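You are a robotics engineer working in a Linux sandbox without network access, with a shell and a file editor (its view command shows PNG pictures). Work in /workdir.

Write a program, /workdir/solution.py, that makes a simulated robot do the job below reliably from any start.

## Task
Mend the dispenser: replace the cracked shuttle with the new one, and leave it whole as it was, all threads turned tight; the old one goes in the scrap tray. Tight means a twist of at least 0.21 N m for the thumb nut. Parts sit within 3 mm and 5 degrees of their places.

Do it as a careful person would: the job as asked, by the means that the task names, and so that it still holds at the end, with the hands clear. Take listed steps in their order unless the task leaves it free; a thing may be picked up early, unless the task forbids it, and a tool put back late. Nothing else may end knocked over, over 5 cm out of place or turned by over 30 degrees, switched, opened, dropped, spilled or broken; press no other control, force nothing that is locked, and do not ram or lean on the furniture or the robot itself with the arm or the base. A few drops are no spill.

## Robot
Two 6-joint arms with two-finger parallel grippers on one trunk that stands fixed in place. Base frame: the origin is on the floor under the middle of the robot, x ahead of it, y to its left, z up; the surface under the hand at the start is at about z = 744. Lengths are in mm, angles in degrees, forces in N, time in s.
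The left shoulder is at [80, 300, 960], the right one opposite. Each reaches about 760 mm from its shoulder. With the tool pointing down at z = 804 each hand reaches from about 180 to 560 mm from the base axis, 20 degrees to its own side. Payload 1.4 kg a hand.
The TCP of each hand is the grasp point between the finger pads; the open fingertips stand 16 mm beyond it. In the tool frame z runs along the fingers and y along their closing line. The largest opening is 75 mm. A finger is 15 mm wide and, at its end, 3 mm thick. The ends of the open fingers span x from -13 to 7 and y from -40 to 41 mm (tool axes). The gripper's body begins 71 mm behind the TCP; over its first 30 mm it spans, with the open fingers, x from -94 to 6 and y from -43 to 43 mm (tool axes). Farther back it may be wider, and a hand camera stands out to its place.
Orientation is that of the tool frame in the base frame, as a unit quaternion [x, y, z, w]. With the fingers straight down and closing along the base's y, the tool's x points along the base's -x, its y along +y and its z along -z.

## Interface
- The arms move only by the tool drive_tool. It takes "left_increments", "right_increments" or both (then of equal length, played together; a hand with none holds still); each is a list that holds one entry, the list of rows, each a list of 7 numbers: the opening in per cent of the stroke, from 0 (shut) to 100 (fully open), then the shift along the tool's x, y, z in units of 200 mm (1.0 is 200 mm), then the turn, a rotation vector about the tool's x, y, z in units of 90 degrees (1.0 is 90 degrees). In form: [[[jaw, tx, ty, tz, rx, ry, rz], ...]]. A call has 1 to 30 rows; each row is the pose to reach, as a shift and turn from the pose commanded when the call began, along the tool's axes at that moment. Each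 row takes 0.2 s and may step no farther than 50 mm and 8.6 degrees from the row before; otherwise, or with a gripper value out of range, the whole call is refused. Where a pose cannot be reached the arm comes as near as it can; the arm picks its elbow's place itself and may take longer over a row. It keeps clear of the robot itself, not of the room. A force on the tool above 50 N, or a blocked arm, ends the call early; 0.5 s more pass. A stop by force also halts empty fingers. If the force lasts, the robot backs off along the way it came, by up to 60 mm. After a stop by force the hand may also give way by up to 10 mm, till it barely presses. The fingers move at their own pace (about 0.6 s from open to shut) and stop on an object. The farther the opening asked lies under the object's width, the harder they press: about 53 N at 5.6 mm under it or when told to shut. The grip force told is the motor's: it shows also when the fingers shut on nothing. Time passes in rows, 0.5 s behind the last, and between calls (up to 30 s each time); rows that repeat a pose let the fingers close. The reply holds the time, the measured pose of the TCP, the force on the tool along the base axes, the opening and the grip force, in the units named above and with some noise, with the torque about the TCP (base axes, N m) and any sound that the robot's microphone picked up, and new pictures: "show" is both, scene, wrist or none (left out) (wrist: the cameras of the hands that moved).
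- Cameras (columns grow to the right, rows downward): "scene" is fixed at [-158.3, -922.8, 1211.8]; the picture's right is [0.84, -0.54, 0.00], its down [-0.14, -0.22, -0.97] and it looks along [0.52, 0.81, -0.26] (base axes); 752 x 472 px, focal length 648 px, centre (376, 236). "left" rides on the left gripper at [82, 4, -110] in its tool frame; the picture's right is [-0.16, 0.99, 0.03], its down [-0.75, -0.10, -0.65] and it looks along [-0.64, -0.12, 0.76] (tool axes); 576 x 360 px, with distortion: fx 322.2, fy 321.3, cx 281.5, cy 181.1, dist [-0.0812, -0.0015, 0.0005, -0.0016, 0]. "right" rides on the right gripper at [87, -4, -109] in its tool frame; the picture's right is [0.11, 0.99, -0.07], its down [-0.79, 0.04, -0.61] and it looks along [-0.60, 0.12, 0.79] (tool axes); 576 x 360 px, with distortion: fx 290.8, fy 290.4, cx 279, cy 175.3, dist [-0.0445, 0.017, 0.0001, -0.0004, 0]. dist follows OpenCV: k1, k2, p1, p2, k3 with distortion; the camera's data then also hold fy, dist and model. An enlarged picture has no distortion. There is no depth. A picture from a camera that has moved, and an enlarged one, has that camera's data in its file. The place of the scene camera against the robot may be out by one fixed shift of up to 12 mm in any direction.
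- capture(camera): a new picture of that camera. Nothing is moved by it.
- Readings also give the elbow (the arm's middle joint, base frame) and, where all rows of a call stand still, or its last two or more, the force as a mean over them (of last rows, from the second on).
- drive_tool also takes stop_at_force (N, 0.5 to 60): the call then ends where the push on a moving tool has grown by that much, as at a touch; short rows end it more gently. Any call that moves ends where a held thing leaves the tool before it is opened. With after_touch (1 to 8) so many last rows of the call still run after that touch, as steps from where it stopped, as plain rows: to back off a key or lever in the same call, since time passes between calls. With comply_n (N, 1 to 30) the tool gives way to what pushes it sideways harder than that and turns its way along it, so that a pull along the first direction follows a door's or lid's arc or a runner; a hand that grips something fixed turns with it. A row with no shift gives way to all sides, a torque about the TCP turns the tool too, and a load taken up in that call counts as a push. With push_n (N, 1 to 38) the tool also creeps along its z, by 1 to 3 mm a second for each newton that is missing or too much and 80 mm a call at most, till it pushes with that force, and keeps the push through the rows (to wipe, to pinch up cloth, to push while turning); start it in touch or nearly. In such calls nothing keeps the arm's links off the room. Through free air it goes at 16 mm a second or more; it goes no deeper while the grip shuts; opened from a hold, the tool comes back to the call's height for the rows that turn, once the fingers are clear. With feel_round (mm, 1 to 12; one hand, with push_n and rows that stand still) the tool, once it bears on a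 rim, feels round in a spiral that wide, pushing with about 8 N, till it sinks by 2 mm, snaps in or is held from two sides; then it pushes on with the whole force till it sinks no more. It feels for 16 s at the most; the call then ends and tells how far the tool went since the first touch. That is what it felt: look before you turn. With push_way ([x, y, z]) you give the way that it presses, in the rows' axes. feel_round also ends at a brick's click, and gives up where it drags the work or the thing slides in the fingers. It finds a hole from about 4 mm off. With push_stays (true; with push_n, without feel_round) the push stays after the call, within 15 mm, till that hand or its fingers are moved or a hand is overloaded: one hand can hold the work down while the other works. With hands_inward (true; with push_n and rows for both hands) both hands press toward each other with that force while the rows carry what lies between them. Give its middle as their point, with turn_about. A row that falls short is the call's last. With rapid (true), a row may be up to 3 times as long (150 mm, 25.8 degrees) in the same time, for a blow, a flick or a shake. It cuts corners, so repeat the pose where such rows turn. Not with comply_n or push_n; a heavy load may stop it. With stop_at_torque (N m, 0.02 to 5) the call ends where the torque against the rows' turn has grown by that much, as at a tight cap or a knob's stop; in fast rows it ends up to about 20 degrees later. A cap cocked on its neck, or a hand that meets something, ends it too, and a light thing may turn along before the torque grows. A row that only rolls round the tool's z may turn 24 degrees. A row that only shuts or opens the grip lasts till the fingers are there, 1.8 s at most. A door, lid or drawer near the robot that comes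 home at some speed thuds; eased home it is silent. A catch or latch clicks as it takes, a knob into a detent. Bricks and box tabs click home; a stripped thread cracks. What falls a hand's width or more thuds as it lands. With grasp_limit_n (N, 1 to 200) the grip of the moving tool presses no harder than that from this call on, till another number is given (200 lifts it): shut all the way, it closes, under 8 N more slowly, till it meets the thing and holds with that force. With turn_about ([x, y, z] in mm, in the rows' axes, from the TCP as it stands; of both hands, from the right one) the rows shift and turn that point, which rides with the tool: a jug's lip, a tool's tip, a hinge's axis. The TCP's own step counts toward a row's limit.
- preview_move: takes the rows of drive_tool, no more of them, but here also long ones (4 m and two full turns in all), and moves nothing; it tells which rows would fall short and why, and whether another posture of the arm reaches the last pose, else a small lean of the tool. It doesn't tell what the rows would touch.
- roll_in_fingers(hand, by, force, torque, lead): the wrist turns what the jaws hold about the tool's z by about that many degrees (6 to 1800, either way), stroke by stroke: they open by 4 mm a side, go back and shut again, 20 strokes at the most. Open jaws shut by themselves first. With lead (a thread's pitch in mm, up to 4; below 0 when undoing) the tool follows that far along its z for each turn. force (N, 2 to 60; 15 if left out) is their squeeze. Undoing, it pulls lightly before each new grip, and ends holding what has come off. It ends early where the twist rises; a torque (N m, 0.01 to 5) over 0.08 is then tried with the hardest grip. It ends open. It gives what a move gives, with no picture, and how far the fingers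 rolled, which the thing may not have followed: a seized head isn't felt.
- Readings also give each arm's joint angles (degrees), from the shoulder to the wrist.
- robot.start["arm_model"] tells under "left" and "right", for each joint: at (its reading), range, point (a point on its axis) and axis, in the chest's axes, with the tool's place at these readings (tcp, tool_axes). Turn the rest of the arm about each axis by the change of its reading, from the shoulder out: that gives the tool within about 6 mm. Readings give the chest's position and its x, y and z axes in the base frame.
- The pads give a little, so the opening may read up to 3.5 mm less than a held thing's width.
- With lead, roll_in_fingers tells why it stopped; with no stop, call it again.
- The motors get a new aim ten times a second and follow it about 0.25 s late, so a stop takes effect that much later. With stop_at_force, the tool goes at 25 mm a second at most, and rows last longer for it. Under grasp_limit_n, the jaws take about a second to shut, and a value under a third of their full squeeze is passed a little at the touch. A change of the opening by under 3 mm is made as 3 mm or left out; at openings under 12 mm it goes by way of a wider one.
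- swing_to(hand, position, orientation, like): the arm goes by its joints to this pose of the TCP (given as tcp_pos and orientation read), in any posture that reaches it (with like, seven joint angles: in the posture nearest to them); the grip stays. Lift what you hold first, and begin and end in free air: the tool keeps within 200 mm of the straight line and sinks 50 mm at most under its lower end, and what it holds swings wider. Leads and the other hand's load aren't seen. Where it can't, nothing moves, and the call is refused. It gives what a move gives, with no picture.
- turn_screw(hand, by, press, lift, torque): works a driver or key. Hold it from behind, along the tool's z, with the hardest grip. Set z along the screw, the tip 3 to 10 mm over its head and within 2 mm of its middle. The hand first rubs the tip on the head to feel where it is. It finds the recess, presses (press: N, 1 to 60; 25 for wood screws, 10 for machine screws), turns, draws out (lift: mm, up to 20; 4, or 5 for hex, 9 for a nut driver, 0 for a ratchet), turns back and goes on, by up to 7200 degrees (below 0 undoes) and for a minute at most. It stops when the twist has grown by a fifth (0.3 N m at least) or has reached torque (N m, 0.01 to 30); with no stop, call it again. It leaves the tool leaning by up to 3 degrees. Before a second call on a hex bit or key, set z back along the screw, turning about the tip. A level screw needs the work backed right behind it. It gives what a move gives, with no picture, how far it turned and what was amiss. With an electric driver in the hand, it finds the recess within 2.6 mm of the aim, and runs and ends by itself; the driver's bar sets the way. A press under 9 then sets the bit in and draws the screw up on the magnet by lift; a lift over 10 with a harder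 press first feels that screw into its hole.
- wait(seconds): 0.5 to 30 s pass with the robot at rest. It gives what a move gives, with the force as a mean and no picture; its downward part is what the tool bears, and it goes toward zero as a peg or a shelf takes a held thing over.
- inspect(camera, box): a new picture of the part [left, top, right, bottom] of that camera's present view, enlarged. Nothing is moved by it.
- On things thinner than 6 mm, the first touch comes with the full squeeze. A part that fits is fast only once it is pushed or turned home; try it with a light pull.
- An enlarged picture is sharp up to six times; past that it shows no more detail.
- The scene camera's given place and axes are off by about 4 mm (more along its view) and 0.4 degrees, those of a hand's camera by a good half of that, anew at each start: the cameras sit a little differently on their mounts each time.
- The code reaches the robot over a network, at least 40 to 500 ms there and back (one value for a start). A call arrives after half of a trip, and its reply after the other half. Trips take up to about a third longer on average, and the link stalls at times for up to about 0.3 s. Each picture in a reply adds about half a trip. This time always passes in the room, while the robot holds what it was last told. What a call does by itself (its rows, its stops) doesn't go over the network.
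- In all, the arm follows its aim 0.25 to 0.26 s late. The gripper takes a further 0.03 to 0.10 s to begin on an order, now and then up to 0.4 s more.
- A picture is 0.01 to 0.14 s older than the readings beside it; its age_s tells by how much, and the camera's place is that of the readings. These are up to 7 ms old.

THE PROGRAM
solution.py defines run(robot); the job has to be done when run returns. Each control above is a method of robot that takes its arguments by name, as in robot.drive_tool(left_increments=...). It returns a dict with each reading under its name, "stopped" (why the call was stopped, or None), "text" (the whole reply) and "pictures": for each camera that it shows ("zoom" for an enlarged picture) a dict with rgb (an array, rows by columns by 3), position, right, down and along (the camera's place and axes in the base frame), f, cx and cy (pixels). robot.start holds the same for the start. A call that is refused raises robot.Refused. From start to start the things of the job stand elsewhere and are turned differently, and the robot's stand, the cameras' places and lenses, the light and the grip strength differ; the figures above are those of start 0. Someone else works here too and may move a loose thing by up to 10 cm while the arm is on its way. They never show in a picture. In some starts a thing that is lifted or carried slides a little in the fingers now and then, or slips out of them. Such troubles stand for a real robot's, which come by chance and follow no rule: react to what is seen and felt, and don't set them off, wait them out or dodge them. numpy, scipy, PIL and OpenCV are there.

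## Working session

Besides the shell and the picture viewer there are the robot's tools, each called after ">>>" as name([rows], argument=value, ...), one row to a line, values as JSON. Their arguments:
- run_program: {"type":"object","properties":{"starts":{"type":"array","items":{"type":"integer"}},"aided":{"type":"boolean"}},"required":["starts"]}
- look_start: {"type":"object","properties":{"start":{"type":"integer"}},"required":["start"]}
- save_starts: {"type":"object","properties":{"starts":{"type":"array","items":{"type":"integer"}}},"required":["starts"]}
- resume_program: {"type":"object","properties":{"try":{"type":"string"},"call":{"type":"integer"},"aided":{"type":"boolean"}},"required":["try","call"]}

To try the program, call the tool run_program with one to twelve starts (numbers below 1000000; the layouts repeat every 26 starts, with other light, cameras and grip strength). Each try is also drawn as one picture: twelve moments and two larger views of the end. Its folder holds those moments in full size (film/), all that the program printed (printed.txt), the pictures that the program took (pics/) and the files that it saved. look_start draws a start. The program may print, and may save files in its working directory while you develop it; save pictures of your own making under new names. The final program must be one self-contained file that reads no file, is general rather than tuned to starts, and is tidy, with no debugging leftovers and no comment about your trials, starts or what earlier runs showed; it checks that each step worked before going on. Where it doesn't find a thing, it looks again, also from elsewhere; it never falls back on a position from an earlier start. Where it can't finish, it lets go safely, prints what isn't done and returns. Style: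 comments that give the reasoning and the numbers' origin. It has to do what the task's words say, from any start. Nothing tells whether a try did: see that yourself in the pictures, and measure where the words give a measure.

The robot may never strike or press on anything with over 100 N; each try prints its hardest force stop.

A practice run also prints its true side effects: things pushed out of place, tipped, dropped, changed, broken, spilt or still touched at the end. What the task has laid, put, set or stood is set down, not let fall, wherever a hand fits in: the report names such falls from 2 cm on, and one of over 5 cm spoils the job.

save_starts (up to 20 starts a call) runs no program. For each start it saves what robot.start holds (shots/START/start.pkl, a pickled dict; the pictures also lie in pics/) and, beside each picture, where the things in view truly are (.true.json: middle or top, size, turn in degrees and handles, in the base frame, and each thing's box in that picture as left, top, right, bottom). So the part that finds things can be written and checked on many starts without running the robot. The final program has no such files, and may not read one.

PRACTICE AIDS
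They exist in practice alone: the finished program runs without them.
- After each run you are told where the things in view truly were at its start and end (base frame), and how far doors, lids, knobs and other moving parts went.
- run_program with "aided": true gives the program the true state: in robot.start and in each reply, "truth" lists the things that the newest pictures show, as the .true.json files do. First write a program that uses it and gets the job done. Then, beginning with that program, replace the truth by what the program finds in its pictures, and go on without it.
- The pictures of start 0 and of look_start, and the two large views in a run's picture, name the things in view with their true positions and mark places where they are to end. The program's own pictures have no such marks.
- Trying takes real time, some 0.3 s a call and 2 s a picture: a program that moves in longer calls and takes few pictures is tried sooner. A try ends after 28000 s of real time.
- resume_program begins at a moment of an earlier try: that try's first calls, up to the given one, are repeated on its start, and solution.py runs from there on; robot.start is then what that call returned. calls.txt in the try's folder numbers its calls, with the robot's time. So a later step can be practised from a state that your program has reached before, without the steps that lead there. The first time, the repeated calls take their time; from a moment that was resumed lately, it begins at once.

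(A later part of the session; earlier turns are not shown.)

```bash
cd /workdir; ls -ld --time-style=+%H:%M runs/02[5-9]* runs/03*; ps aux --sort=-%cpu | head -5 | cut -c1-150; cat lib/e_room.py
```

```text
drwxr-xr-x 4 agent agent 4096 10:20 runs/025_start137
drwxr-xr-x 4 agent agent 4096 10:30 runs/026_start137
drwxr-xr-x 4 agent agent 4096 11:19 runs/027_start137
drwxr-xr-x 4 agent agent 4096 11:57 runs/028_start137
drwxr-xr-x 4 agent agent 4096 13:34 runs/029_start137
drwxr-xr-x 4 agent agent 4096 15:28 runs/030_start137
drwxr-xr-x 4 agent agent 4096 16:25 runs/031_start108
drwxr-xr-x 4 agent agent 4096 15:57 runs/031_start126
drwxr-xr-x 4 agent agent 4096 15:47 runs/031_start131
drwxr-xr-x 4 agent agent 4096 17:26 runs/031_start137
USER       PID %CPU %MEM    VSZ   RSS TTY      STAT START   TIME COMMAND
root         1  0.3  0.3  66196 14248 ?        S<Ll 00:55   3:03 /process_api --firecracker-init --addr 0.0.0.0:2024 --max-ws-buffer-size 32768 --bloc
root      8303  0.2  0.0      0     0 ?        I    07:40   1:11 [kdamond.0]
root     11909  0.1  0.0      0     0 ?        I    17:26   0:00 [kworker/1:1-mm_percpu_wq]
# ---------------------------------------------------------------------------
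# Keeping clear of things
# ---------------------------------------------------------------------------

# The robot's beam, with the mast and the two shoulders on it, as the scene camera shows them.
STAND = Body([Prism(rect(-140, 160, -440, 440), 795, 860), Prism(disc(40, -40), 860, 1600)]
             + [Prism(disc(52, 80, y), 860, 1020) for y in (-300, 300)])


class Room:
    """What an arm has to keep clear of: the things, the table, the stand, and the other arm unless it is alone."""

    def __init__(self, scene, arm, besides, alone):
        self.scene, self.arm, other = scene, arm, scene.other(arm)
        self.other = None if alone else other.balls(other.angles(), other.width())
        things = [t for t in scene.things if t.known() and t not in besides]
        self.load = np.vstack([np.zeros((0, 3))] + [apply(t.local, t.body.dots) for t in things if t.carrier is arm])
        placed = [(STAND, np.eye(4))] + [t.placed() for t in things if t.carrier is not arm]
        blocks = [(inv(T), block) for body, T in placed for block in body.blocks()]
        self.into = np.array([T for T, _ in blocks])
        low, high = (np.array([end(block, 0) for _, block in blocks]) for end in (np.min, np.max))
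        # A round block is a line with a radius, any other is a box.
        self.radius = np.array([(len(block) == 64) * np.ptp(block[:, 0]) / 2 for _, block in blocks])[:, None]
        self.middle, self.half = (high + low) / 2, (high - low) / 2 - self.radius * [1, 1, 0]

    def gaps(self, points, blocks=None):
        """Each point's distance from the nearest block, or from the nearest of the first so many."""
        local = points @ self.into[:, :3, :3].transpose(0, 2, 1) + (self.into[:, :3, 3] - self.middle)[:, None]
        out = np.abs(local) - self.half[:, None]
        flat = np.linalg.norm(np.maximum(out[..., :2], 0), axis=2) + np.minimum(out[..., :2].max(2), 0) - self.radius
        inside = np.minimum(np.maximum(flat, out[..., 2]), 0)
        return (np.hypot(np.maximum(flat, 0), np.maximum(out[..., 2], 0)) + inside)[:blocks].min(0)

    def clearances(self, q, opening, working=False):
        """The smallest gap around the arm and its load, and what the robot's own guard leaves to spare.

        At work, fingers and load may come close to things.
        """
        points, radii = self.arm.balls(q, opening)
        if len(self.load):
            points = np.vstack([apply(self.arm.pose_at(q), self.load), points])
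            radii = np.r_[np.zeros(len(self.load)), radii]
        gaps, heights = self.gaps(points) - radii, points[:, 2] - radii - self.scene.table
        if working:
            near = len(self.load) + 2 * len(FINGER_BALLS)
            gaps[:near] *= 2
            heights[:near] += 50
        if self.other:
            gaps = np.minimum(gaps, (cdist(points, self.other[0]) - self.other[1]).min(1) - radii)
        # The robot won't let a camera come near its beam, and it judges that by the readings alone.
        read = apply(self.arm.linkage.tool(q) @ self.arm.mount, [CAMERA_BALL[:3]])
        return np.array([min(gaps.min(), heights.min()), 2 * (self.gaps(read, 1)[0] - CAMERA_BALL[3] - 8)])

    def merit(self, poses, opening):
        """How well the arm can work at all these poses: 1 or more with ease, 0 or less not at all."""
        merit = 1.5
        for q in map(self.arm.angles_for, poses):
            merit = min(merit, self.arm.linkage.slack(q) / 10)
            if merit <= 0:
                break
            merit = min(merit, self.clearances(q, opening, True).min() / 20)
        return merit

    def risk(self, postures):
        """A rough chance that a way goes wrong although it is free.

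        What slips out of the fingers tumbles if it falls far, and is lost if it falls past the table's edge.
        What stands at the back of the table has not been measured, so the hand had better stay in front of it.
        """
        scene, tools = self.scene, np.array([self.arm.linkage.tool(q + self.arm.offsets) for q in postures])
        hand = np.minimum(*(on_map(scene.back_room, tools @ point) for point in ([0, 0, 0, 1], [-80, 0, -70, 1])))
        bad = 0.2 + 3 * np.clip(1 - hand / 50, 0, 1)
        if len(self.load):
            middles = tools @ np.r_[self.load.mean(0), 1]
            bad += (0.5 * np.clip((middles[:, 2] - scene.table - 60) / 150, 0, 1)
                    + np.clip(1 - on_map(scene.table_room, middles) / 40, 0, 1.5))
        return 1e-4 * bad[1:] @ np.linalg.norm(np.diff(tools[:, :3] * [60, 60, 60, 1], axis=0), axis=(1, 2))

    def path(self, goal, opening):
        """Postures, one a row, by which the joints get from their present command to the goal's."""
        linkage, dice = self.arm.linkage, np.random.default_rng(0)
        first, last = ends = [linkage.angles(self.arm.commanded), self.arm.pressing(goal)]
        tools = [linkage.tool(q)[:3, 3] for q in ends]
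        at_ends = np.array([self.clearances(q, opening) - 2 for q in ends])

        def between(stops, step, turn):
            postures = []
            for a, b in zip(stops, stops[1:]):
                poses = [linkage.tool(a + (b - a) * t) for t in np.linspace(0, 1, 5)]
                ways = np.array([offset(S, T) for S, T in zip(poses, poses[1:])]) / np.repeat([step, turn], 3)
                count = max(1, math.ceil(4 * np.linalg.norm(ways.reshape(-1, 3), axis=1).max()))
                postures += [a + (b - a) * k / count for k in range(1, count + 1)]
            return postures

        def detour(q, back, aside, up):
            moved = linkage.angles(shift(*about(2, q[0]) @ [-back, aside, up]) @ linkage.tool(q))
            return np.clip(moved, linkage.limits[:, 0] + [8, 8, 25, 8, 8, 8], linkage.limits[:, 1] - 8)

        def routes():
            """Straight; then up and back at either end; then the best so far, bent at random."""
            yield ends
            for up, down, back in sorted(itertools.product((0, 40, 90, 160), (0, 40, 90, 160), (15, 70)), key=sum):
                yield [first, detour(first, back, 0, up), detour(last, back, 0, down), last]
            for _ in range(400 if len(self.load) else 120):
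                size, line = dice.uniform(0.1, 1), between(best or ends, 30., 12.)
                places = np.sort(dice.uniform(0, 1, 3)) if best else (0, dice.uniform(), 0.999)
                way = dice.normal(0, 60 * size, 3) if best else dice.uniform([0, -40, 0], [80, 40, 160])
                yield [first] + [detour(line[int(t * len(line))] + size * dice.normal(0, [4, 2, 2, 10, 10, 10]), *way)
                                 for t in places] + [last]

        def tightness(q):
            """0 with all the room that is wanted, 1 or more with too little.

            The joints trail their command by up to some 15 mm, hence 25 mm; less will do only near a tight end.
            """
            far = cdist(tools, [linkage.tool(q)[:3, 3]])
            wanted, least = np.minimum((at_ends + far / 4).min(0), 25), np.minimum((at_ends + far / 10).min(0), 6) - 1
            return max(((wanted - self.clearances(q, opening)) / (wanted - least)).max(), 0)

        best, best_cost = None, math.inf
        for stops in routes():
            postures, worst = between(stops, 15., 6.), 0.
            risk = self.risk([first] + postures)
            for q in dice.permutation(postures):
                worst = max(worst, tightness(q))
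                if worst >= 1 or risk + 0.3 * worst ** 2 >= best_cost:
                    break
            else:
                best, best_cost = stops, risk + 0.3 * worst ** 2
                kept = worst, risk  #DBG
                if best_cost < 0.005 + 0.0004 * len(postures):  # little more than its length alone costs
                    break
        if best is None:
            raise Trouble(f"the {self.arm.side} arm has no free way")
        log('path', len(best), 1 - kept[0], at_ends.ravel(), 100 * kept[1], len(self.load))  #DBG
        return between(best, 30., 12.)
```

```bash
cd /workdir && wc -l lib/*.py && cat lib/a_geometry.py lib/b_shapes.py lib/c_vision.py
```

```text
   155 lib/a_geometry.py
   187 lib/b_shapes.py
   249 lib/c_vision.py
   261 lib/d_arm.py
    57 lib/debug.py
   136 lib/e_room.py
   144 lib/f_find.py
   361 lib/g_scene.py
   205 lib/h_handling.py
   259 lib/i_nuts.py
   476 lib/j_job.py
  2490 total
import contextlib
import functools
import itertools
import math

import cv2
import numpy as np
from scipy.ndimage import binary_fill_holes, distance_transform_edt, map_coordinates
from scipy.optimize import least_squares
from scipy.spatial.distance import cdist
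from scipy.spatial.transform import Rotation


class Trouble(Exception):
    """A step did not work; the text says what was seen or felt."""


# ---------------------------------------------------------------------------
# Poses (4 x 4 matrices, mm and degrees)
# ---------------------------------------------------------------------------

def rot(vector):
    return Rotation.from_rotvec(np.radians(vector)).as_matrix()


def rotvec(R):
    return np.degrees(Rotation.from_matrix(R[:3, :3]).as_rotvec())


def about(axis, angle):
    """Rotation about x (0), y (1) or z (2)."""
    c, s = math.cos(math.radians(angle)), math.sin(math.radians(angle))
    i, j = (axis + 1) % 3, (axis + 2) % 3
    R = np.eye(3)
    R[i, i], R[i, j], R[j, i], R[j, j] = c, -s, s, c
    return R


def pose(R, p=(0, 0, 0)):
    T = np.eye(4)
    T[:3, :3], T[:3, 3] = R, p
    return T


def shift(x=0., y=0., z=0.):
    return pose(np.eye(3), (x, y, z))


def upright(p, yaw):
    return pose(about(2, yaw), p)


def inv(T):
    return pose(T[:3, :3].T, -T[:3, :3].T @ T[:3, 3])


def apply(T, points):
    return np.asarray(points, float) @ T[:3, :3].T + T[:3, 3]


def nudged(T, step, pivot=None):
    """T shifted by step[:3] and turned by step[3:] about a pivot (its own origin if none)."""
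    pivot = T[:3, 3] if pivot is None else pivot
    R = rot(step[3:])
    return pose(R @ T[:3, :3], R @ (T[:3, 3] - pivot) + pivot + step[:3])


def offset(T, goal):
    """The step that nudged() needs to bring T to the goal."""
    return np.r_[goal[:3, 3] - T[:3, 3], rotvec(goal[:3, :3] @ T[:3, :3].T)]


def norm(v):
    return float(np.linalg.norm(v))


def wrap(angle):
    return (angle + 180) % 360 - 180


def bearing(v):
    return math.degrees(math.atan2(v[1], v[0]))


def lean(T):
    """Angle of the z axis from upright."""
    return math.degrees(math.acos(np.clip(T[2, 2], -1, 1)))


def hand_axes(heading, tilt):
    """Tool axes with a level closing line, the fingers tilted from straight down toward the heading."""
    return about(2, heading) @ about(1, 180 - tilt)


# ---------------------------------------------------------------------------
# Kinematics
# ---------------------------------------------------------------------------

class Linkage:
    """Closed-form kinematics of an arm, with the lengths and ranges of robot.start["arm_model"].

    The six angles are: azimuth, three pitches (each 0 when straight on), wrist yaw, roll.
    """

    def __init__(self, start, side):
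        model = start["arm_model"][side]
        point, axis = np.array(model["point"]), np.array(model["axis"])
        wrist = point[5] + axis[5] * ((point[6] - point[5]) @ axis[5])
        self.root = np.r_[point[0, :2], point[1, 2] + start["chest position"][2]]
        self.crank = norm((point[1] - point[0])[:2])
        self.lengths = [norm(point[3] - point[1]), norm(point[4] - point[3]), norm(wrist - point[4])]
        self.hand = np.array(model["tool_axes"]) @ (model["tcp"] - wrist) * [1, 0, 1]
        # The forearm is cranked, so the elbow's and the wrist's readings differ from the plain bends.
        upper, fore = point[3] - point[1], point[4] - point[3]
        cranked = model["at"][3] - math.degrees(math.acos(upper @ fore / norm(upper) / norm(fore)))
        span = np.array(model["range"])
        turn = np.abs(span[0]).min()
        self.limits = np.array([[-turn, turn], span[1], [0, span[3, 1] - cranked],
                                span[4] + cranked, span[5] - 90, span[6]])

    def frames(self, q):
        """Poses of shoulder, elbow, wrist pitch joint, wrist point and tool."""
        R = about(2, q[0])
        p = self.root + self.crank * R[:, 0]
        chain = []
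        for angle, length in zip(q[1:4], self.lengths):
            R = R @ about(1, angle)
            chain.append(pose(R, p))
            p = p + length * R[:, 2]
        chain.append(pose(R, p))
        R = R @ about(0, q[4]) @ about(2, q[5])
        return chain + [pose(R, p + R @ self.hand)]

    def tool(self, q):
        return self.frames(q)[-1]

    def angles(self, T):
        """Joint angles for a tool pose. Beyond reach the elbow's comes out below zero."""
        upper, fore, link = self.lengths
        w = T[:3, 3] - T[:3, :3] @ self.hand - self.root
        azimuth = bearing(w)
        R = about(2, -azimuth) @ T[:3, :3]
        pitch = math.atan2(R[0, 2], R[2, 2]) % (2 * math.pi)
        out = math.hypot(w[0], w[1]) - self.crank - link * math.sin(pitch)
        up = w[2] - link * math.cos(pitch)
        c = (out ** 2 + up ** 2 - upper ** 2 - fore ** 2) / (2 * upper * fore)
        elbow = math.acos(max(c, -1)) if c < 1 else -math.sqrt(2 * (c - 1))
        shoulder = math.atan2(out, up) - math.atan2(fore * math.sin(elbow), upper + fore * math.cos(elbow))
        return np.r_[azimuth, np.degrees([shoulder, elbow, pitch - shoulder - elbow,
                                          math.asin(np.clip(-R[1, 2], -1, 1)), math.atan2(R[1, 0], R[1, 1])])]

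    def slack(self, q):
        """Degrees left to the nearest end. A nearly straight elbow counts as near an end."""
        room = np.minimum(q - self.limits[:, 0], self.limits[:, 1] - q)
        return min(room.min(), (q[2] - 12) / 2)
# ---------------------------------------------------------------------------
# Shapes
# ---------------------------------------------------------------------------

def disc(radius, x=0., y=0.):
    a = np.linspace(0, 2 * np.pi, 32, endpoint=False)
    return np.c_[x + radius * np.cos(a), y + radius * np.sin(a)]


def rect(x0, x1, y0, y1, corner=0.):
    middles = [(x1 - corner, y1 - corner), (x0 + corner, y1 - corner),
               (x0 + corner, y0 + corner), (x1 - corner, y0 + corner)]
    if not corner:
        return np.array(middles, float)
    arcs = [np.radians(90 * k + np.linspace(0, 90, 4)) for k in range(4)]
    return np.vstack([m + corner * np.c_[np.cos(a), np.sin(a)] for m, a in zip(middles, arcs)])


class Prism:
    """An upright convex prism. A hole shows only its mouth and hides nothing."""

    def __init__(self, outline, low, high, hole=False, seam=True):
        self.low, self.high, self.hole, self.seam = low, high, hole, seam
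        ahead = np.roll(outline, -1, 0)
        side = ahead - outline
        self.normal = np.c_[side[:, 1], -side[:, 0]] / np.linalg.norm(side, axis=1)[:, None]
        self.reach = (self.normal * outline).sum(1)
        self.sharp = (self.normal * np.roll(self.normal, 1, 0)).sum(1) < 0.6
        one = np.ones(len(outline))
        self.planes = np.vstack([np.c_[self.normal, 0 * one], [0, 0, -1], [0, 0, 1]])
        self.levels = np.r_[self.reach, -low, high]
        # Edges in the order: lower rim, upper rim, uprights.
        self.starts = np.vstack([np.c_[outline, low * one], np.c_[outline, high * one], np.c_[outline, low * one]])
        self.ends = np.vstack([np.c_[ahead, low * one], np.c_[ahead, high * one], np.c_[outline, high * one]])
        self.middle = self.starts[:2 * len(one)].mean(0)
        self.radius = np.linalg.norm(self.starts - self.middle, axis=1).max()

    def shown(self, eye):
        """Which edges are creases or outlines as seen from the eye."""
        front = (self.normal @ eye[:2] > self.reach) & (not self.hole)
        return np.r_[(front & self.seam) | (eye[2] < self.low), front | (eye[2] > self.high),
                     (front != np.roll(front, 1)) | (front & self.sharp)]

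    def hides(self, eye, rays, grow):
        """Which of the lines from the eye to eye + ray pass through the prism."""
        to = self.middle - eye
        near = to @ to - (rays @ to) ** 2 / (rays * rays).sum(1) < (self.radius + 2 * abs(grow)) ** 2
        if near.any():
            rate = rays[near] @ self.planes.T
            t = (self.levels + grow - self.planes @ eye) / np.where(rate == 0, 1e-9, rate)
            enter, leave = np.where(rate < 0, t, 0).max(1), np.where(rate >= 0, t, 1).min(1)
            near[near] = np.maximum(enter, 0) < np.minimum(leave, 1)
        return near


class Body:
    """A rigid thing made of prisms, at some multiple of their size."""

    def __init__(self, prisms, size=1.):
        self.prisms, self.size = prisms, size
        self.starts = np.vstack([p.starts for p in prisms]) * size
        self.spans = np.vstack([p.ends for p in prisms]) * size - self.starts

    def edges(self, eye, step):
        """Points and directions along the edges that face the eye, a visual angle `step` apart."""
        on = np.concatenate([p.shown(eye / self.size) for p in self.prisms])
        starts, spans = self.starts[on], self.spans[on]
        to = starts + spans / 2 - eye
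        angle = np.linalg.norm(np.cross(spans, to), axis=1) / (to * to).sum(1)
        total = np.r_[0, np.cumsum(angle)]
        at = np.arange(step / 2, total[-1], step)
        i = np.searchsorted(total, at, "right") - 1
        return (starts[i] + ((at - total[i]) / angle[i])[:, None] * spans[i],
                spans[i] / np.linalg.norm(spans[i], axis=1)[:, None])

    def hides(self, eye, points, grow):
        eye, hidden = eye / self.size, np.zeros(len(points), bool)
        rays = points / self.size - eye
        for prism in self.prisms:
            if not prism.hole:
                hidden |= prism.hides(eye, rays, grow)
        return hidden

    def blocks(self):
        """The corners of each solid prism."""
        return [p.starts[:2 * len(p.reach)] * self.size for p in self.prisms if not p.hole]

    def dots(self):
        """Points on the edges, about 12 mm apart."""
        points = np.vstack([self.starts + t * self.spans for t in np.linspace(0, 1, 9)])
        return points[np.unique(np.round(points / 12), axis=0, return_index=True)[1]]


class Parts:
    """The dispenser's parts. The figures are the product's proportions, measured in enlarged pictures
    and stated for a plate length of 126 mm; `size` is this specimen's multiple of that.

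    Dispenser frame: origin on the table under the hopper, x along the plates, y away from the bead cup.
    A nut's origin is the middle of its underside, a shuttle's the point of its underside that
    belongs under the hopper.
    """

    def __init__(self, size):
        self.size = size
        rods = [Prism(disc(2.9, x), 66.5, 163.6) for x in (-50, 50)]
        plate = rect(-63, 63, -26, 26, 5.4)
        self.base = Body([Prism(rect(-66.7, 66.7, -86.8, 75.6), 3.5, 9.8),
                          Prism(rect(-29.7, 29.7, -78.4, -26), 9.8, 21.7),
                          Prism(rect(-27.4, 27.4, -76, -27), 9.8, 21.7, hole=True),
                          Prism(rect(-62.8, 62.8, -25.9, 72), 9.8, 49.6),
                          Prism(rect(-62.8, -16.9, -25.9, 72), 49.6, 66.5, seam=False),
                          Prism(rect(16.9, 62.8, -25.9, 72), 49.6, 66.5, seam=False)] + rods, size)
        self.guide = Body([Prism(plate, 66.6, 74.6)], size)
        self.top = Body([Prism(plate, 144.9, 152.6), Prism(disc(8.8), 152.6, 170.1),
                         Prism(disc(24.5), 74.6, 144.9)], size)
        self.nut = Body([Prism(disc(8), 0, 4), Prism(disc(12.5), 4, 15),
                         Prism(disc(3.6), 0, 15, hole=True)], size)
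        self.shuttle = Body([Prism(rect(-16, 16, -46, 66), 0, 15.8),
                             Prism(rect(-15.6, 15.6, -59.5, -46.2), 0.3, 29.4),
                             Prism(rect(-15.9, 15.9, 58.2, 66), 15.8, 27.5, seam=False),
                             Prism(disc(6), 0, 15.8, hole=True)], size)


# Landmarks in the same frames and at the same size.
ROD_X, ROD_TOP, NUT_SEAT, GUIDE_SEAT = 50., 164., 152.6, 66.6
CHANNEL_FLOOR, MOUTH = 50., -26.
NOSE, NOSE_HEIGHT, KNOB = 66., 19., -52.8
NUT_WIDTH, PLATE_WIDTH = 25., 52.
SHUTTLE_WIDTH, KNOB_WIDTH, BAR_HEIGHT = 32., 13.3, 15.8
TRAY_RIM, TRAY_FLOOR = 30., 4.


def spun(body, angle):
    """A shuttle rolled about the long axis of its bar."""
    middle = shift(z=BAR_HEIGHT / 2 * body.size)
    return middle @ pose(about(1, angle)) @ inv(middle)


def lying(body, angle):
    """A body's pose on the plane z = 0, rolled by an angle. A fallen shuttle may lie on its side or back."""
    return shift(z=-apply(spun(body, angle), body.starts)[:, 2].min()) @ spun(body, angle)


def roll_of(T):
    """How far a thing is rolled about its y, to the nearest quarter turn."""
    return wrap(90 * round(bearing((T[2, 2], -T[2, 0])) / 90))


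def tray_body(half_width, half_length, height):
    """Four walls, 3 mm thick."""
    w, n = half_width, half_length
    walls = [rect(x - 1.5, x + 1.5, -n, n) for x in (-w, w)] + [rect(-w, w, y - 1.5, y + 1.5) for y in (-n, n)]
    return Body([Prism(wall, 0, height) for wall in walls] + [Prism(rect(-w, w, -n, n), 0, 1.)])


class Thing:
    """A body, and where it is believed to be: on a carrier (a thing or a hand), on the table, or unknown."""

    def __init__(self, name, carrier=None, local=None, colour=None):
        self.name, self.carrier, self.local, self.colour = name, carrier, local, colour
        self.body, self.width, self.last_seen = None, None, None

    def known(self):
        return self.local is not None and (not isinstance(self.carrier, Thing) or self.carrier.known())

    def where(self):
        return self.local if self.carrier is None else self.carrier.where() @ self.local

    def put(self, T, carrier=None):
        self.carrier, self.local = carrier, T if carrier is None else inv(carrier.where()) @ T

    @contextlib.contextmanager
    def supposed(self, T):
        """For planning: believe for a while that the thing is at T."""
        believed = self.carrier, self.local
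        self.put(T)
        try:
            yield
        finally:
            self.carrier, self.local = believed

    def lose(self):
        self.last_seen, self.carrier, self.local = self.where(), None, None

    def placed(self):
        return self.body, self.where()
# ---------------------------------------------------------------------------
# Pictures, and fitting shapes to their edges
# ---------------------------------------------------------------------------

class View:
    """A picture with its lens. `camera` is its pose, `clear` marks the pixels that no hand covers."""

    def __init__(self, picture):
        self.rgb = np.asarray(picture["rgb"], np.uint8)
        u, _, vt = np.linalg.svd(np.array([picture["right"], picture["down"], picture["along"]], float).T)
        self.camera = pose(u @ vt, picture["position"])
        self.focal = np.array([picture["f"], picture.get("fy", picture["f"])], float)
        self.centre = np.array([picture["cx"], picture["cy"]], float) - 0.5  # to pixel indices
        self.lens = np.array(picture.get("dist", np.zeros(5)), float)
        self.height, self.width = self.rgb.shape[:2]
        self.clear = np.ones((self.height, self.width), np.uint8)
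        # The square root lets edges in shadow count about as much as lit ones.
        self.tone = 16 * np.sqrt(cv2.GaussianBlur(self.rgb.astype(np.float32), (0, 0), 0.6) + 10)

    def project(self, points):
        p = apply(inv(self.camera), points)
        x, y = (p[..., k] / np.maximum(p[..., 2], 1.) for k in (0, 1))
        k1, k2, p1, p2, k3 = self.lens
        r = np.minimum(x * x + y * y, 2.)  # the lens formula folds back outside the picture
        g = 1 + r * (k1 + r * (k2 + r * k3))
        xy = np.clip(x * y, -1, 1)
        return np.stack([x * g + 2 * p1 * xy + p2 * (r + 2 * np.minimum(x * x, 2)),
                         y * g + 2 * p2 * xy + p1 * (r + 2 * np.minimum(y * y, 2))], -1) * self.focal + self.centre

    def rays(self, pixels):
        K = np.array([[self.focal[0], 0, self.centre[0]], [0, self.focal[1], self.centre[1]], [0, 0, 1]])
        xy = cv2.undistortPoints(np.array(pixels, float).reshape(-1, 1, 2), K, self.lens).reshape(-1, 2)
        rays = np.c_[xy, np.ones(len(xy))] @ self.camera[:3, :3].T
        return rays / np.linalg.norm(rays, axis=1)[:, None]

    def on_level(self, pixels, z):
        """Where the pixels' rays meet a level plane (very far off if they don't)."""
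        rays, eye = self.rays(pixels), self.camera[:3, 3]
        return eye + rays * ((z - eye[2]) / np.minimum(rays[:, 2], -1e-3))[:, None]

    def paint(self, mask, corners, value):
        """Fill the outline of a convex block into a mask."""
        corners = corners[apply(inv(self.camera), corners)[:, 2] > 5]
        if len(corners) > 2:
            cv2.fillConvexPoly(mask, cv2.convexHull(np.round(self.project(corners)).astype(np.int32)), value)

    def sees(self, pixels):
        inside = (pixels > 3).all(-1) & (pixels < [self.width - 4, self.height - 4]).all(-1)
        at = np.round(pixels[inside]).astype(int)
        inside[inside] = self.clear[at[:, 1], at[:, 0]] > 0
        return inside

    def across(self, points, directions):
        """Pixels of edge points, and the unit normals of the edges there."""
        pixels = self.project(points)
        along = self.project(points + 0.2 * directions) - pixels
        along /= np.maximum(np.linalg.norm(along, axis=1), 1e-9)[:, None]
        return pixels, np.c_[-along[:, 1], along[:, 0]]

    def profiles(self, pixels, normals, reach):
        """The colours across edge points, every half pixel, averaged a little along the edges."""
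        steps = np.arange(-reach - 1, reach + 1.01, 0.5)
        line = pixels[:, None] + steps[:, None] * normals[:, None]
        along = (normals[:, ::-1] * [1, -1])[:, None]
        return steps, sum(cv2.remap(self.tone, (line + a * along).astype(np.float32), None, cv2.INTER_CUBIC,
                                    borderMode=cv2.BORDER_REPLICATE) for a in (-1.5, 0, 1.5)) / 3

    def edges_near(self, pixels, normals, reach):
        """Distance and strength of the four strongest edges within reach of each point."""
        steps, colours = self.profiles(pixels, normals, reach)
        change = colours[:, 2:] - colours[:, :-2]
        grey = change.mean(2, keepdims=True)
        return peaks(steps[1:-1], np.sqrt(grey[..., 0] ** 2 + 1.5 * ((change - grey) ** 2).sum(2)), 4)

    def edges(self):
        return edge_field(self.tone) * self.clear[..., None]

    def cover(self, bodies, margin):
        """The pixels that placed bodies, [(body, pose)], cover, and a margin around them."""
        mask = np.zeros_like(self.clear)
        for body, T in bodies:
            for block in body.blocks():
                self.paint(mask, apply(T, block), 1)
        return cv2.dilate(mask, np.ones((2 * margin + 1,) * 2)) > 0

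    def coloured(self, colour):
        hue, spread, strength = colour
        smooth = cv2.GaussianBlur(self.rgb.astype(np.float32) / 255, (0, 0), 1.)
        h, s, v = cv2.split(cv2.cvtColor(smooth, cv2.COLOR_RGB2HSV))
        return (np.abs(wrap(h - hue)) < spread) & (s > strength) & (v > 0.13) & (self.clear > 0)

    def teal(self):
        """Teal has much more green than red, also where it is pale or in deep shadow."""
        red, green, _ = cv2.split(cv2.GaussianBlur(self.rgb.astype(np.float32), (0, 0), 0.7))
        return green > 1.5 * red + 2


def edge_field(tone):
    """For each pixel, (cos, sin) of twice the gradient's angle, fading to 0 where there is no edge."""
    smooth = cv2.GaussianBlur(tone, (0, 0), 1.)
    gx, gy = cv2.Sobel(smooth, -1, 1, 0) / 8, cv2.Sobel(smooth, -1, 0, 1) / 8
    xx, xy, yy = (gx * gx).sum(2), (gx * gy).sum(2), (gy * gy).sum(2)
    # Dividing by the strongest gradient nearby keeps the ridges narrow.
    scale = 1 / (cv2.dilate(xx + yy, np.ones((5, 5))) + 12)
    return cv2.GaussianBlur(np.dstack([(xx - yy) * scale, 2 * xy * scale]), (0, 0), 1.3)


def peaks(steps, strength, count):
    """The highest peaks in each row, placed between the samples by a parabola. Under 2 is grain."""
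    a, b, c = strength[:, :-2], strength[:, 1:-1], strength[:, 2:]
    height = np.where((b > a) & (b >= c) & (b > 2), b, 0)
    place = steps[1:-1] + np.clip(0.25 * (a - c) / np.minimum(a - 2 * b + c, -1e-6), -0.5, 0.5)
    best = np.argsort(-height, 1)[:, :count]
    return np.take_along_axis(place, best, 1), np.take_along_axis(height, best, 1)


def doubled(normals):
    return np.c_[normals[:, 0] ** 2 - normals[:, 1] ** 2, 2 * normals[:, 0] * normals[:, 1]]


def outline(view, bodies, others=(), gap=3.):
    """Points, pixels and normals of the edges of placed bodies, [(body, pose)], that a view should show."""
    eye = view.camera[:3, 3]
    found = [(T, *body.edges(apply(inv(T), eye), gap / view.focal[0])) for body, T in bodies]
    points = np.vstack([apply(T, p) for T, p, _ in found])
    pixels, normals = view.across(points, np.vstack([d @ T[:3, :3].T for T, _, d in found]))
    keep = view.sees(pixels)
    # A body is shrunk a hair so as not to hide its own edges.
    for group, grow in ((bodies, -0.15), (others, -0.15)):
        for body, T in group:
            keep[keep] = ~body.hides(apply(inv(T), eye), apply(inv(T), points[keep]), grow)
    return points[keep], pixels[keep], normals[keep]


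def slide(view, bodies, others, reach):
    """Slide an outline over the picture; returns the shift in space at which it matches best, and how well."""
    points, pixels, normals = outline(view, bodies, others, 4.)
    if len(pixels) < 10:
        return np.eye(4), 0.
    field = np.pad(view.edges, ((reach, reach), (reach, reach), (0, 0)))
    side = 2 * reach + 1
    match = sum(field[v:v + side, u:u + side] @ d
                for (u, v), d in zip(np.round(pixels).astype(int), doubled(normals).astype(np.float32)))
    row, column = np.unravel_index(match.argmax(), match.shape)
    depth = np.median(apply(inv(view.camera), points)[:, 2])
    way = view.camera[:3, :2] @ (np.array([column - reach, row - reach]) / view.focal) * depth
    return shift(*way), match.max() / (len(pixels) + 20)


def edge_terms(view, bodies, others, reach):
    """The outline's points, the pixels by which a mm of shift moves each across its edge, and the edges near them."""
    points, pixels, normals = outline(view, bodies, others)
    if not len(points):
        return points, points, np.zeros((0, 4)), np.zeros((0, 4))
    rate = np.stack([((view.project(points + 0.1 * e) - pixels) * normals).sum(1) for e in np.eye(3)], 1) * 10
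    return points, rate, *view.edges_near(pixels, normals, reach)


def evidence(views, bodies, others):
    """How many more of an outline's points lie on edges than the four in ten that would by chance.

    Unlike the share, this doesn't favour a pose that merely hides the edges which don't fit.
    """
    terms = (edge_terms(view, bodies, others, 1.5) for view in views)
    return sum((((np.abs(place) < 1) & (height > 3)).any(1) - 0.4).sum() for *_, place, height in terms)


def toward_edges(terms, reach, stiffness, moved):
    """One step of a fit, and the share of points that then have an edge within a pixel.

    terms: for each view (the points' rates by the unknowns, the edges' distances, their strengths).
    stiffness draws the unknowns back from where they have moved.
    """
    J, place, height = map(np.vstack, zip(*terms))
    step = np.zeros(len(moved))
    if len(J) < 12:
        return step, 0.
    # Each point is drawn to all edges near it, less and less widely, so that stray edges lose their pull.
    for width in np.maximum(0.5 * reach * 0.85 ** np.arange(6), 0.5):
        miss = place - (J @ step)[:, None]
        pull = np.minimum(height, 15) * np.exp(-0.5 * (miss / width) ** 2)
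        total = pull.sum(1) + 1e-9
        # Neighbouring points err alike, so about six of them count as one measurement.
        weight = total / (total + 3) / (6 * width ** 2)
        step += np.linalg.solve(J.T @ (J * weight[:, None]) + stiffness,
                                J.T @ (weight * (pull * miss).sum(1) / total) - stiffness @ (moved + step))
    return step, float(((np.abs(place - (J @ step)[:, None]) < 1) & (height > 3)).any(1).mean())


def fit(views, bodies, T, doubt, others=(), pivot=None, reaches=(8, 5, 3, 2, 1.5), guess=None):
    """Move the frame T, which carries bodies [(body, pose in T)], until their edges lie on the pictures'.

    doubt: how far T may be off (three shifts, and three turns about the pivot, in its own axes).
    Returns the new T and the share of edge points that found an edge within a pixel.
    """
    pivot = T[:3, 3] if pivot is None else pivot
    start, T, share = T, T if guess is None else guess, 0.
    moved = np.r_[apply(T @ inv(start), pivot) - pivot, offset(start, T)[3:]]
    axes = np.kron(np.eye(2), start[:3, :3])
    for reach in reaches:
        terms = [(np.c_[rate, np.radians(np.cross(points - pivot - moved[:3], rate))], *edges) for points, rate, *edges
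                 in (edge_terms(view, [(b, T @ P) for b, P in bodies], others, reach) for view in views)]
        step, share = toward_edges(terms, reach, axes / np.square(doubt) @ axes.T, moved)
        moved += step
        T = nudged(start, moved, pivot)
    return T, share


def search(views, bodies, T, doubt, others=(), pivot=None, reach=30, scale=1., guess=None):
    """fit() from several first guesses, since parallel edges can trap a single one.

    reach: how many pixels the outline may be off in the first view; scale: its enlargement.
    """
    def attempt(first, reaches=(7 * scale, 4 * scale, 2.5 * scale)):
        return fit(views, bodies, T, doubt, others, pivot, reaches, first)

    guess = T if guess is None else guess
    moved = slide(views[0], [(b, guess @ P) for b, P in bodies], others, reach)[0] @ guess
    best = max(attempt(guess), attempt(moved), key=lambda found: found[1])
    # The distance is what a picture tells least well.
    away = 0.02 * (apply(best[0], bodies[0][0].starts.mean(0)) - views[0].camera[:3, 3])
    best = max([best] + [attempt(shift(*sign * away) @ best[0]) for sign in (-1, 1)], key=lambda found: found[1])
    return attempt(best[0], (4 * scale, 2.5 * scale, 2, 1.5))


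def fit_in_patch(view, patch, body, T, doubt, others, pivot):
    """Like fit(), but move a body until all of it that isn't hidden lies within a patch of the picture.

    Unlike edges, a patch leads the way from far off. Returns the new T and the share of the body that is on it.
    """
    allowed = patch | view.cover(others, 1) | (view.clear == 0)
    outside = cv2.GaussianBlur(distance_transform_edt(~allowed) - distance_transform_edt(allowed), (0, 0), 0.7)
    points = body.edges(apply(inv(T), view.camera[:3, 3]), 4 / view.focal[0])[0]

    def moved(x):
        return nudged(T, np.kron(np.eye(2), T[:3, :3]) @ (x * doubt), pivot)

    def misses(x):
        pixels = view.project(apply(moved(x), points))
        return np.r_[np.maximum(map_coordinates(outside, pixels.T[::-1], order=1, cval=-1) + 1, 0), 2 * x]

    def overlap(P):
        covered = view.cover([(body, P)], 0)
        return (covered & patch).sum() / (covered.sum() + 1)

    # From a single start the body might slip away behind what hides it.
    best = max((moved(least_squares(misses, x).x) for x in np.vstack([np.eye(6), -np.eye(6)])), key=overlap)
    return best, overlap(best)
```

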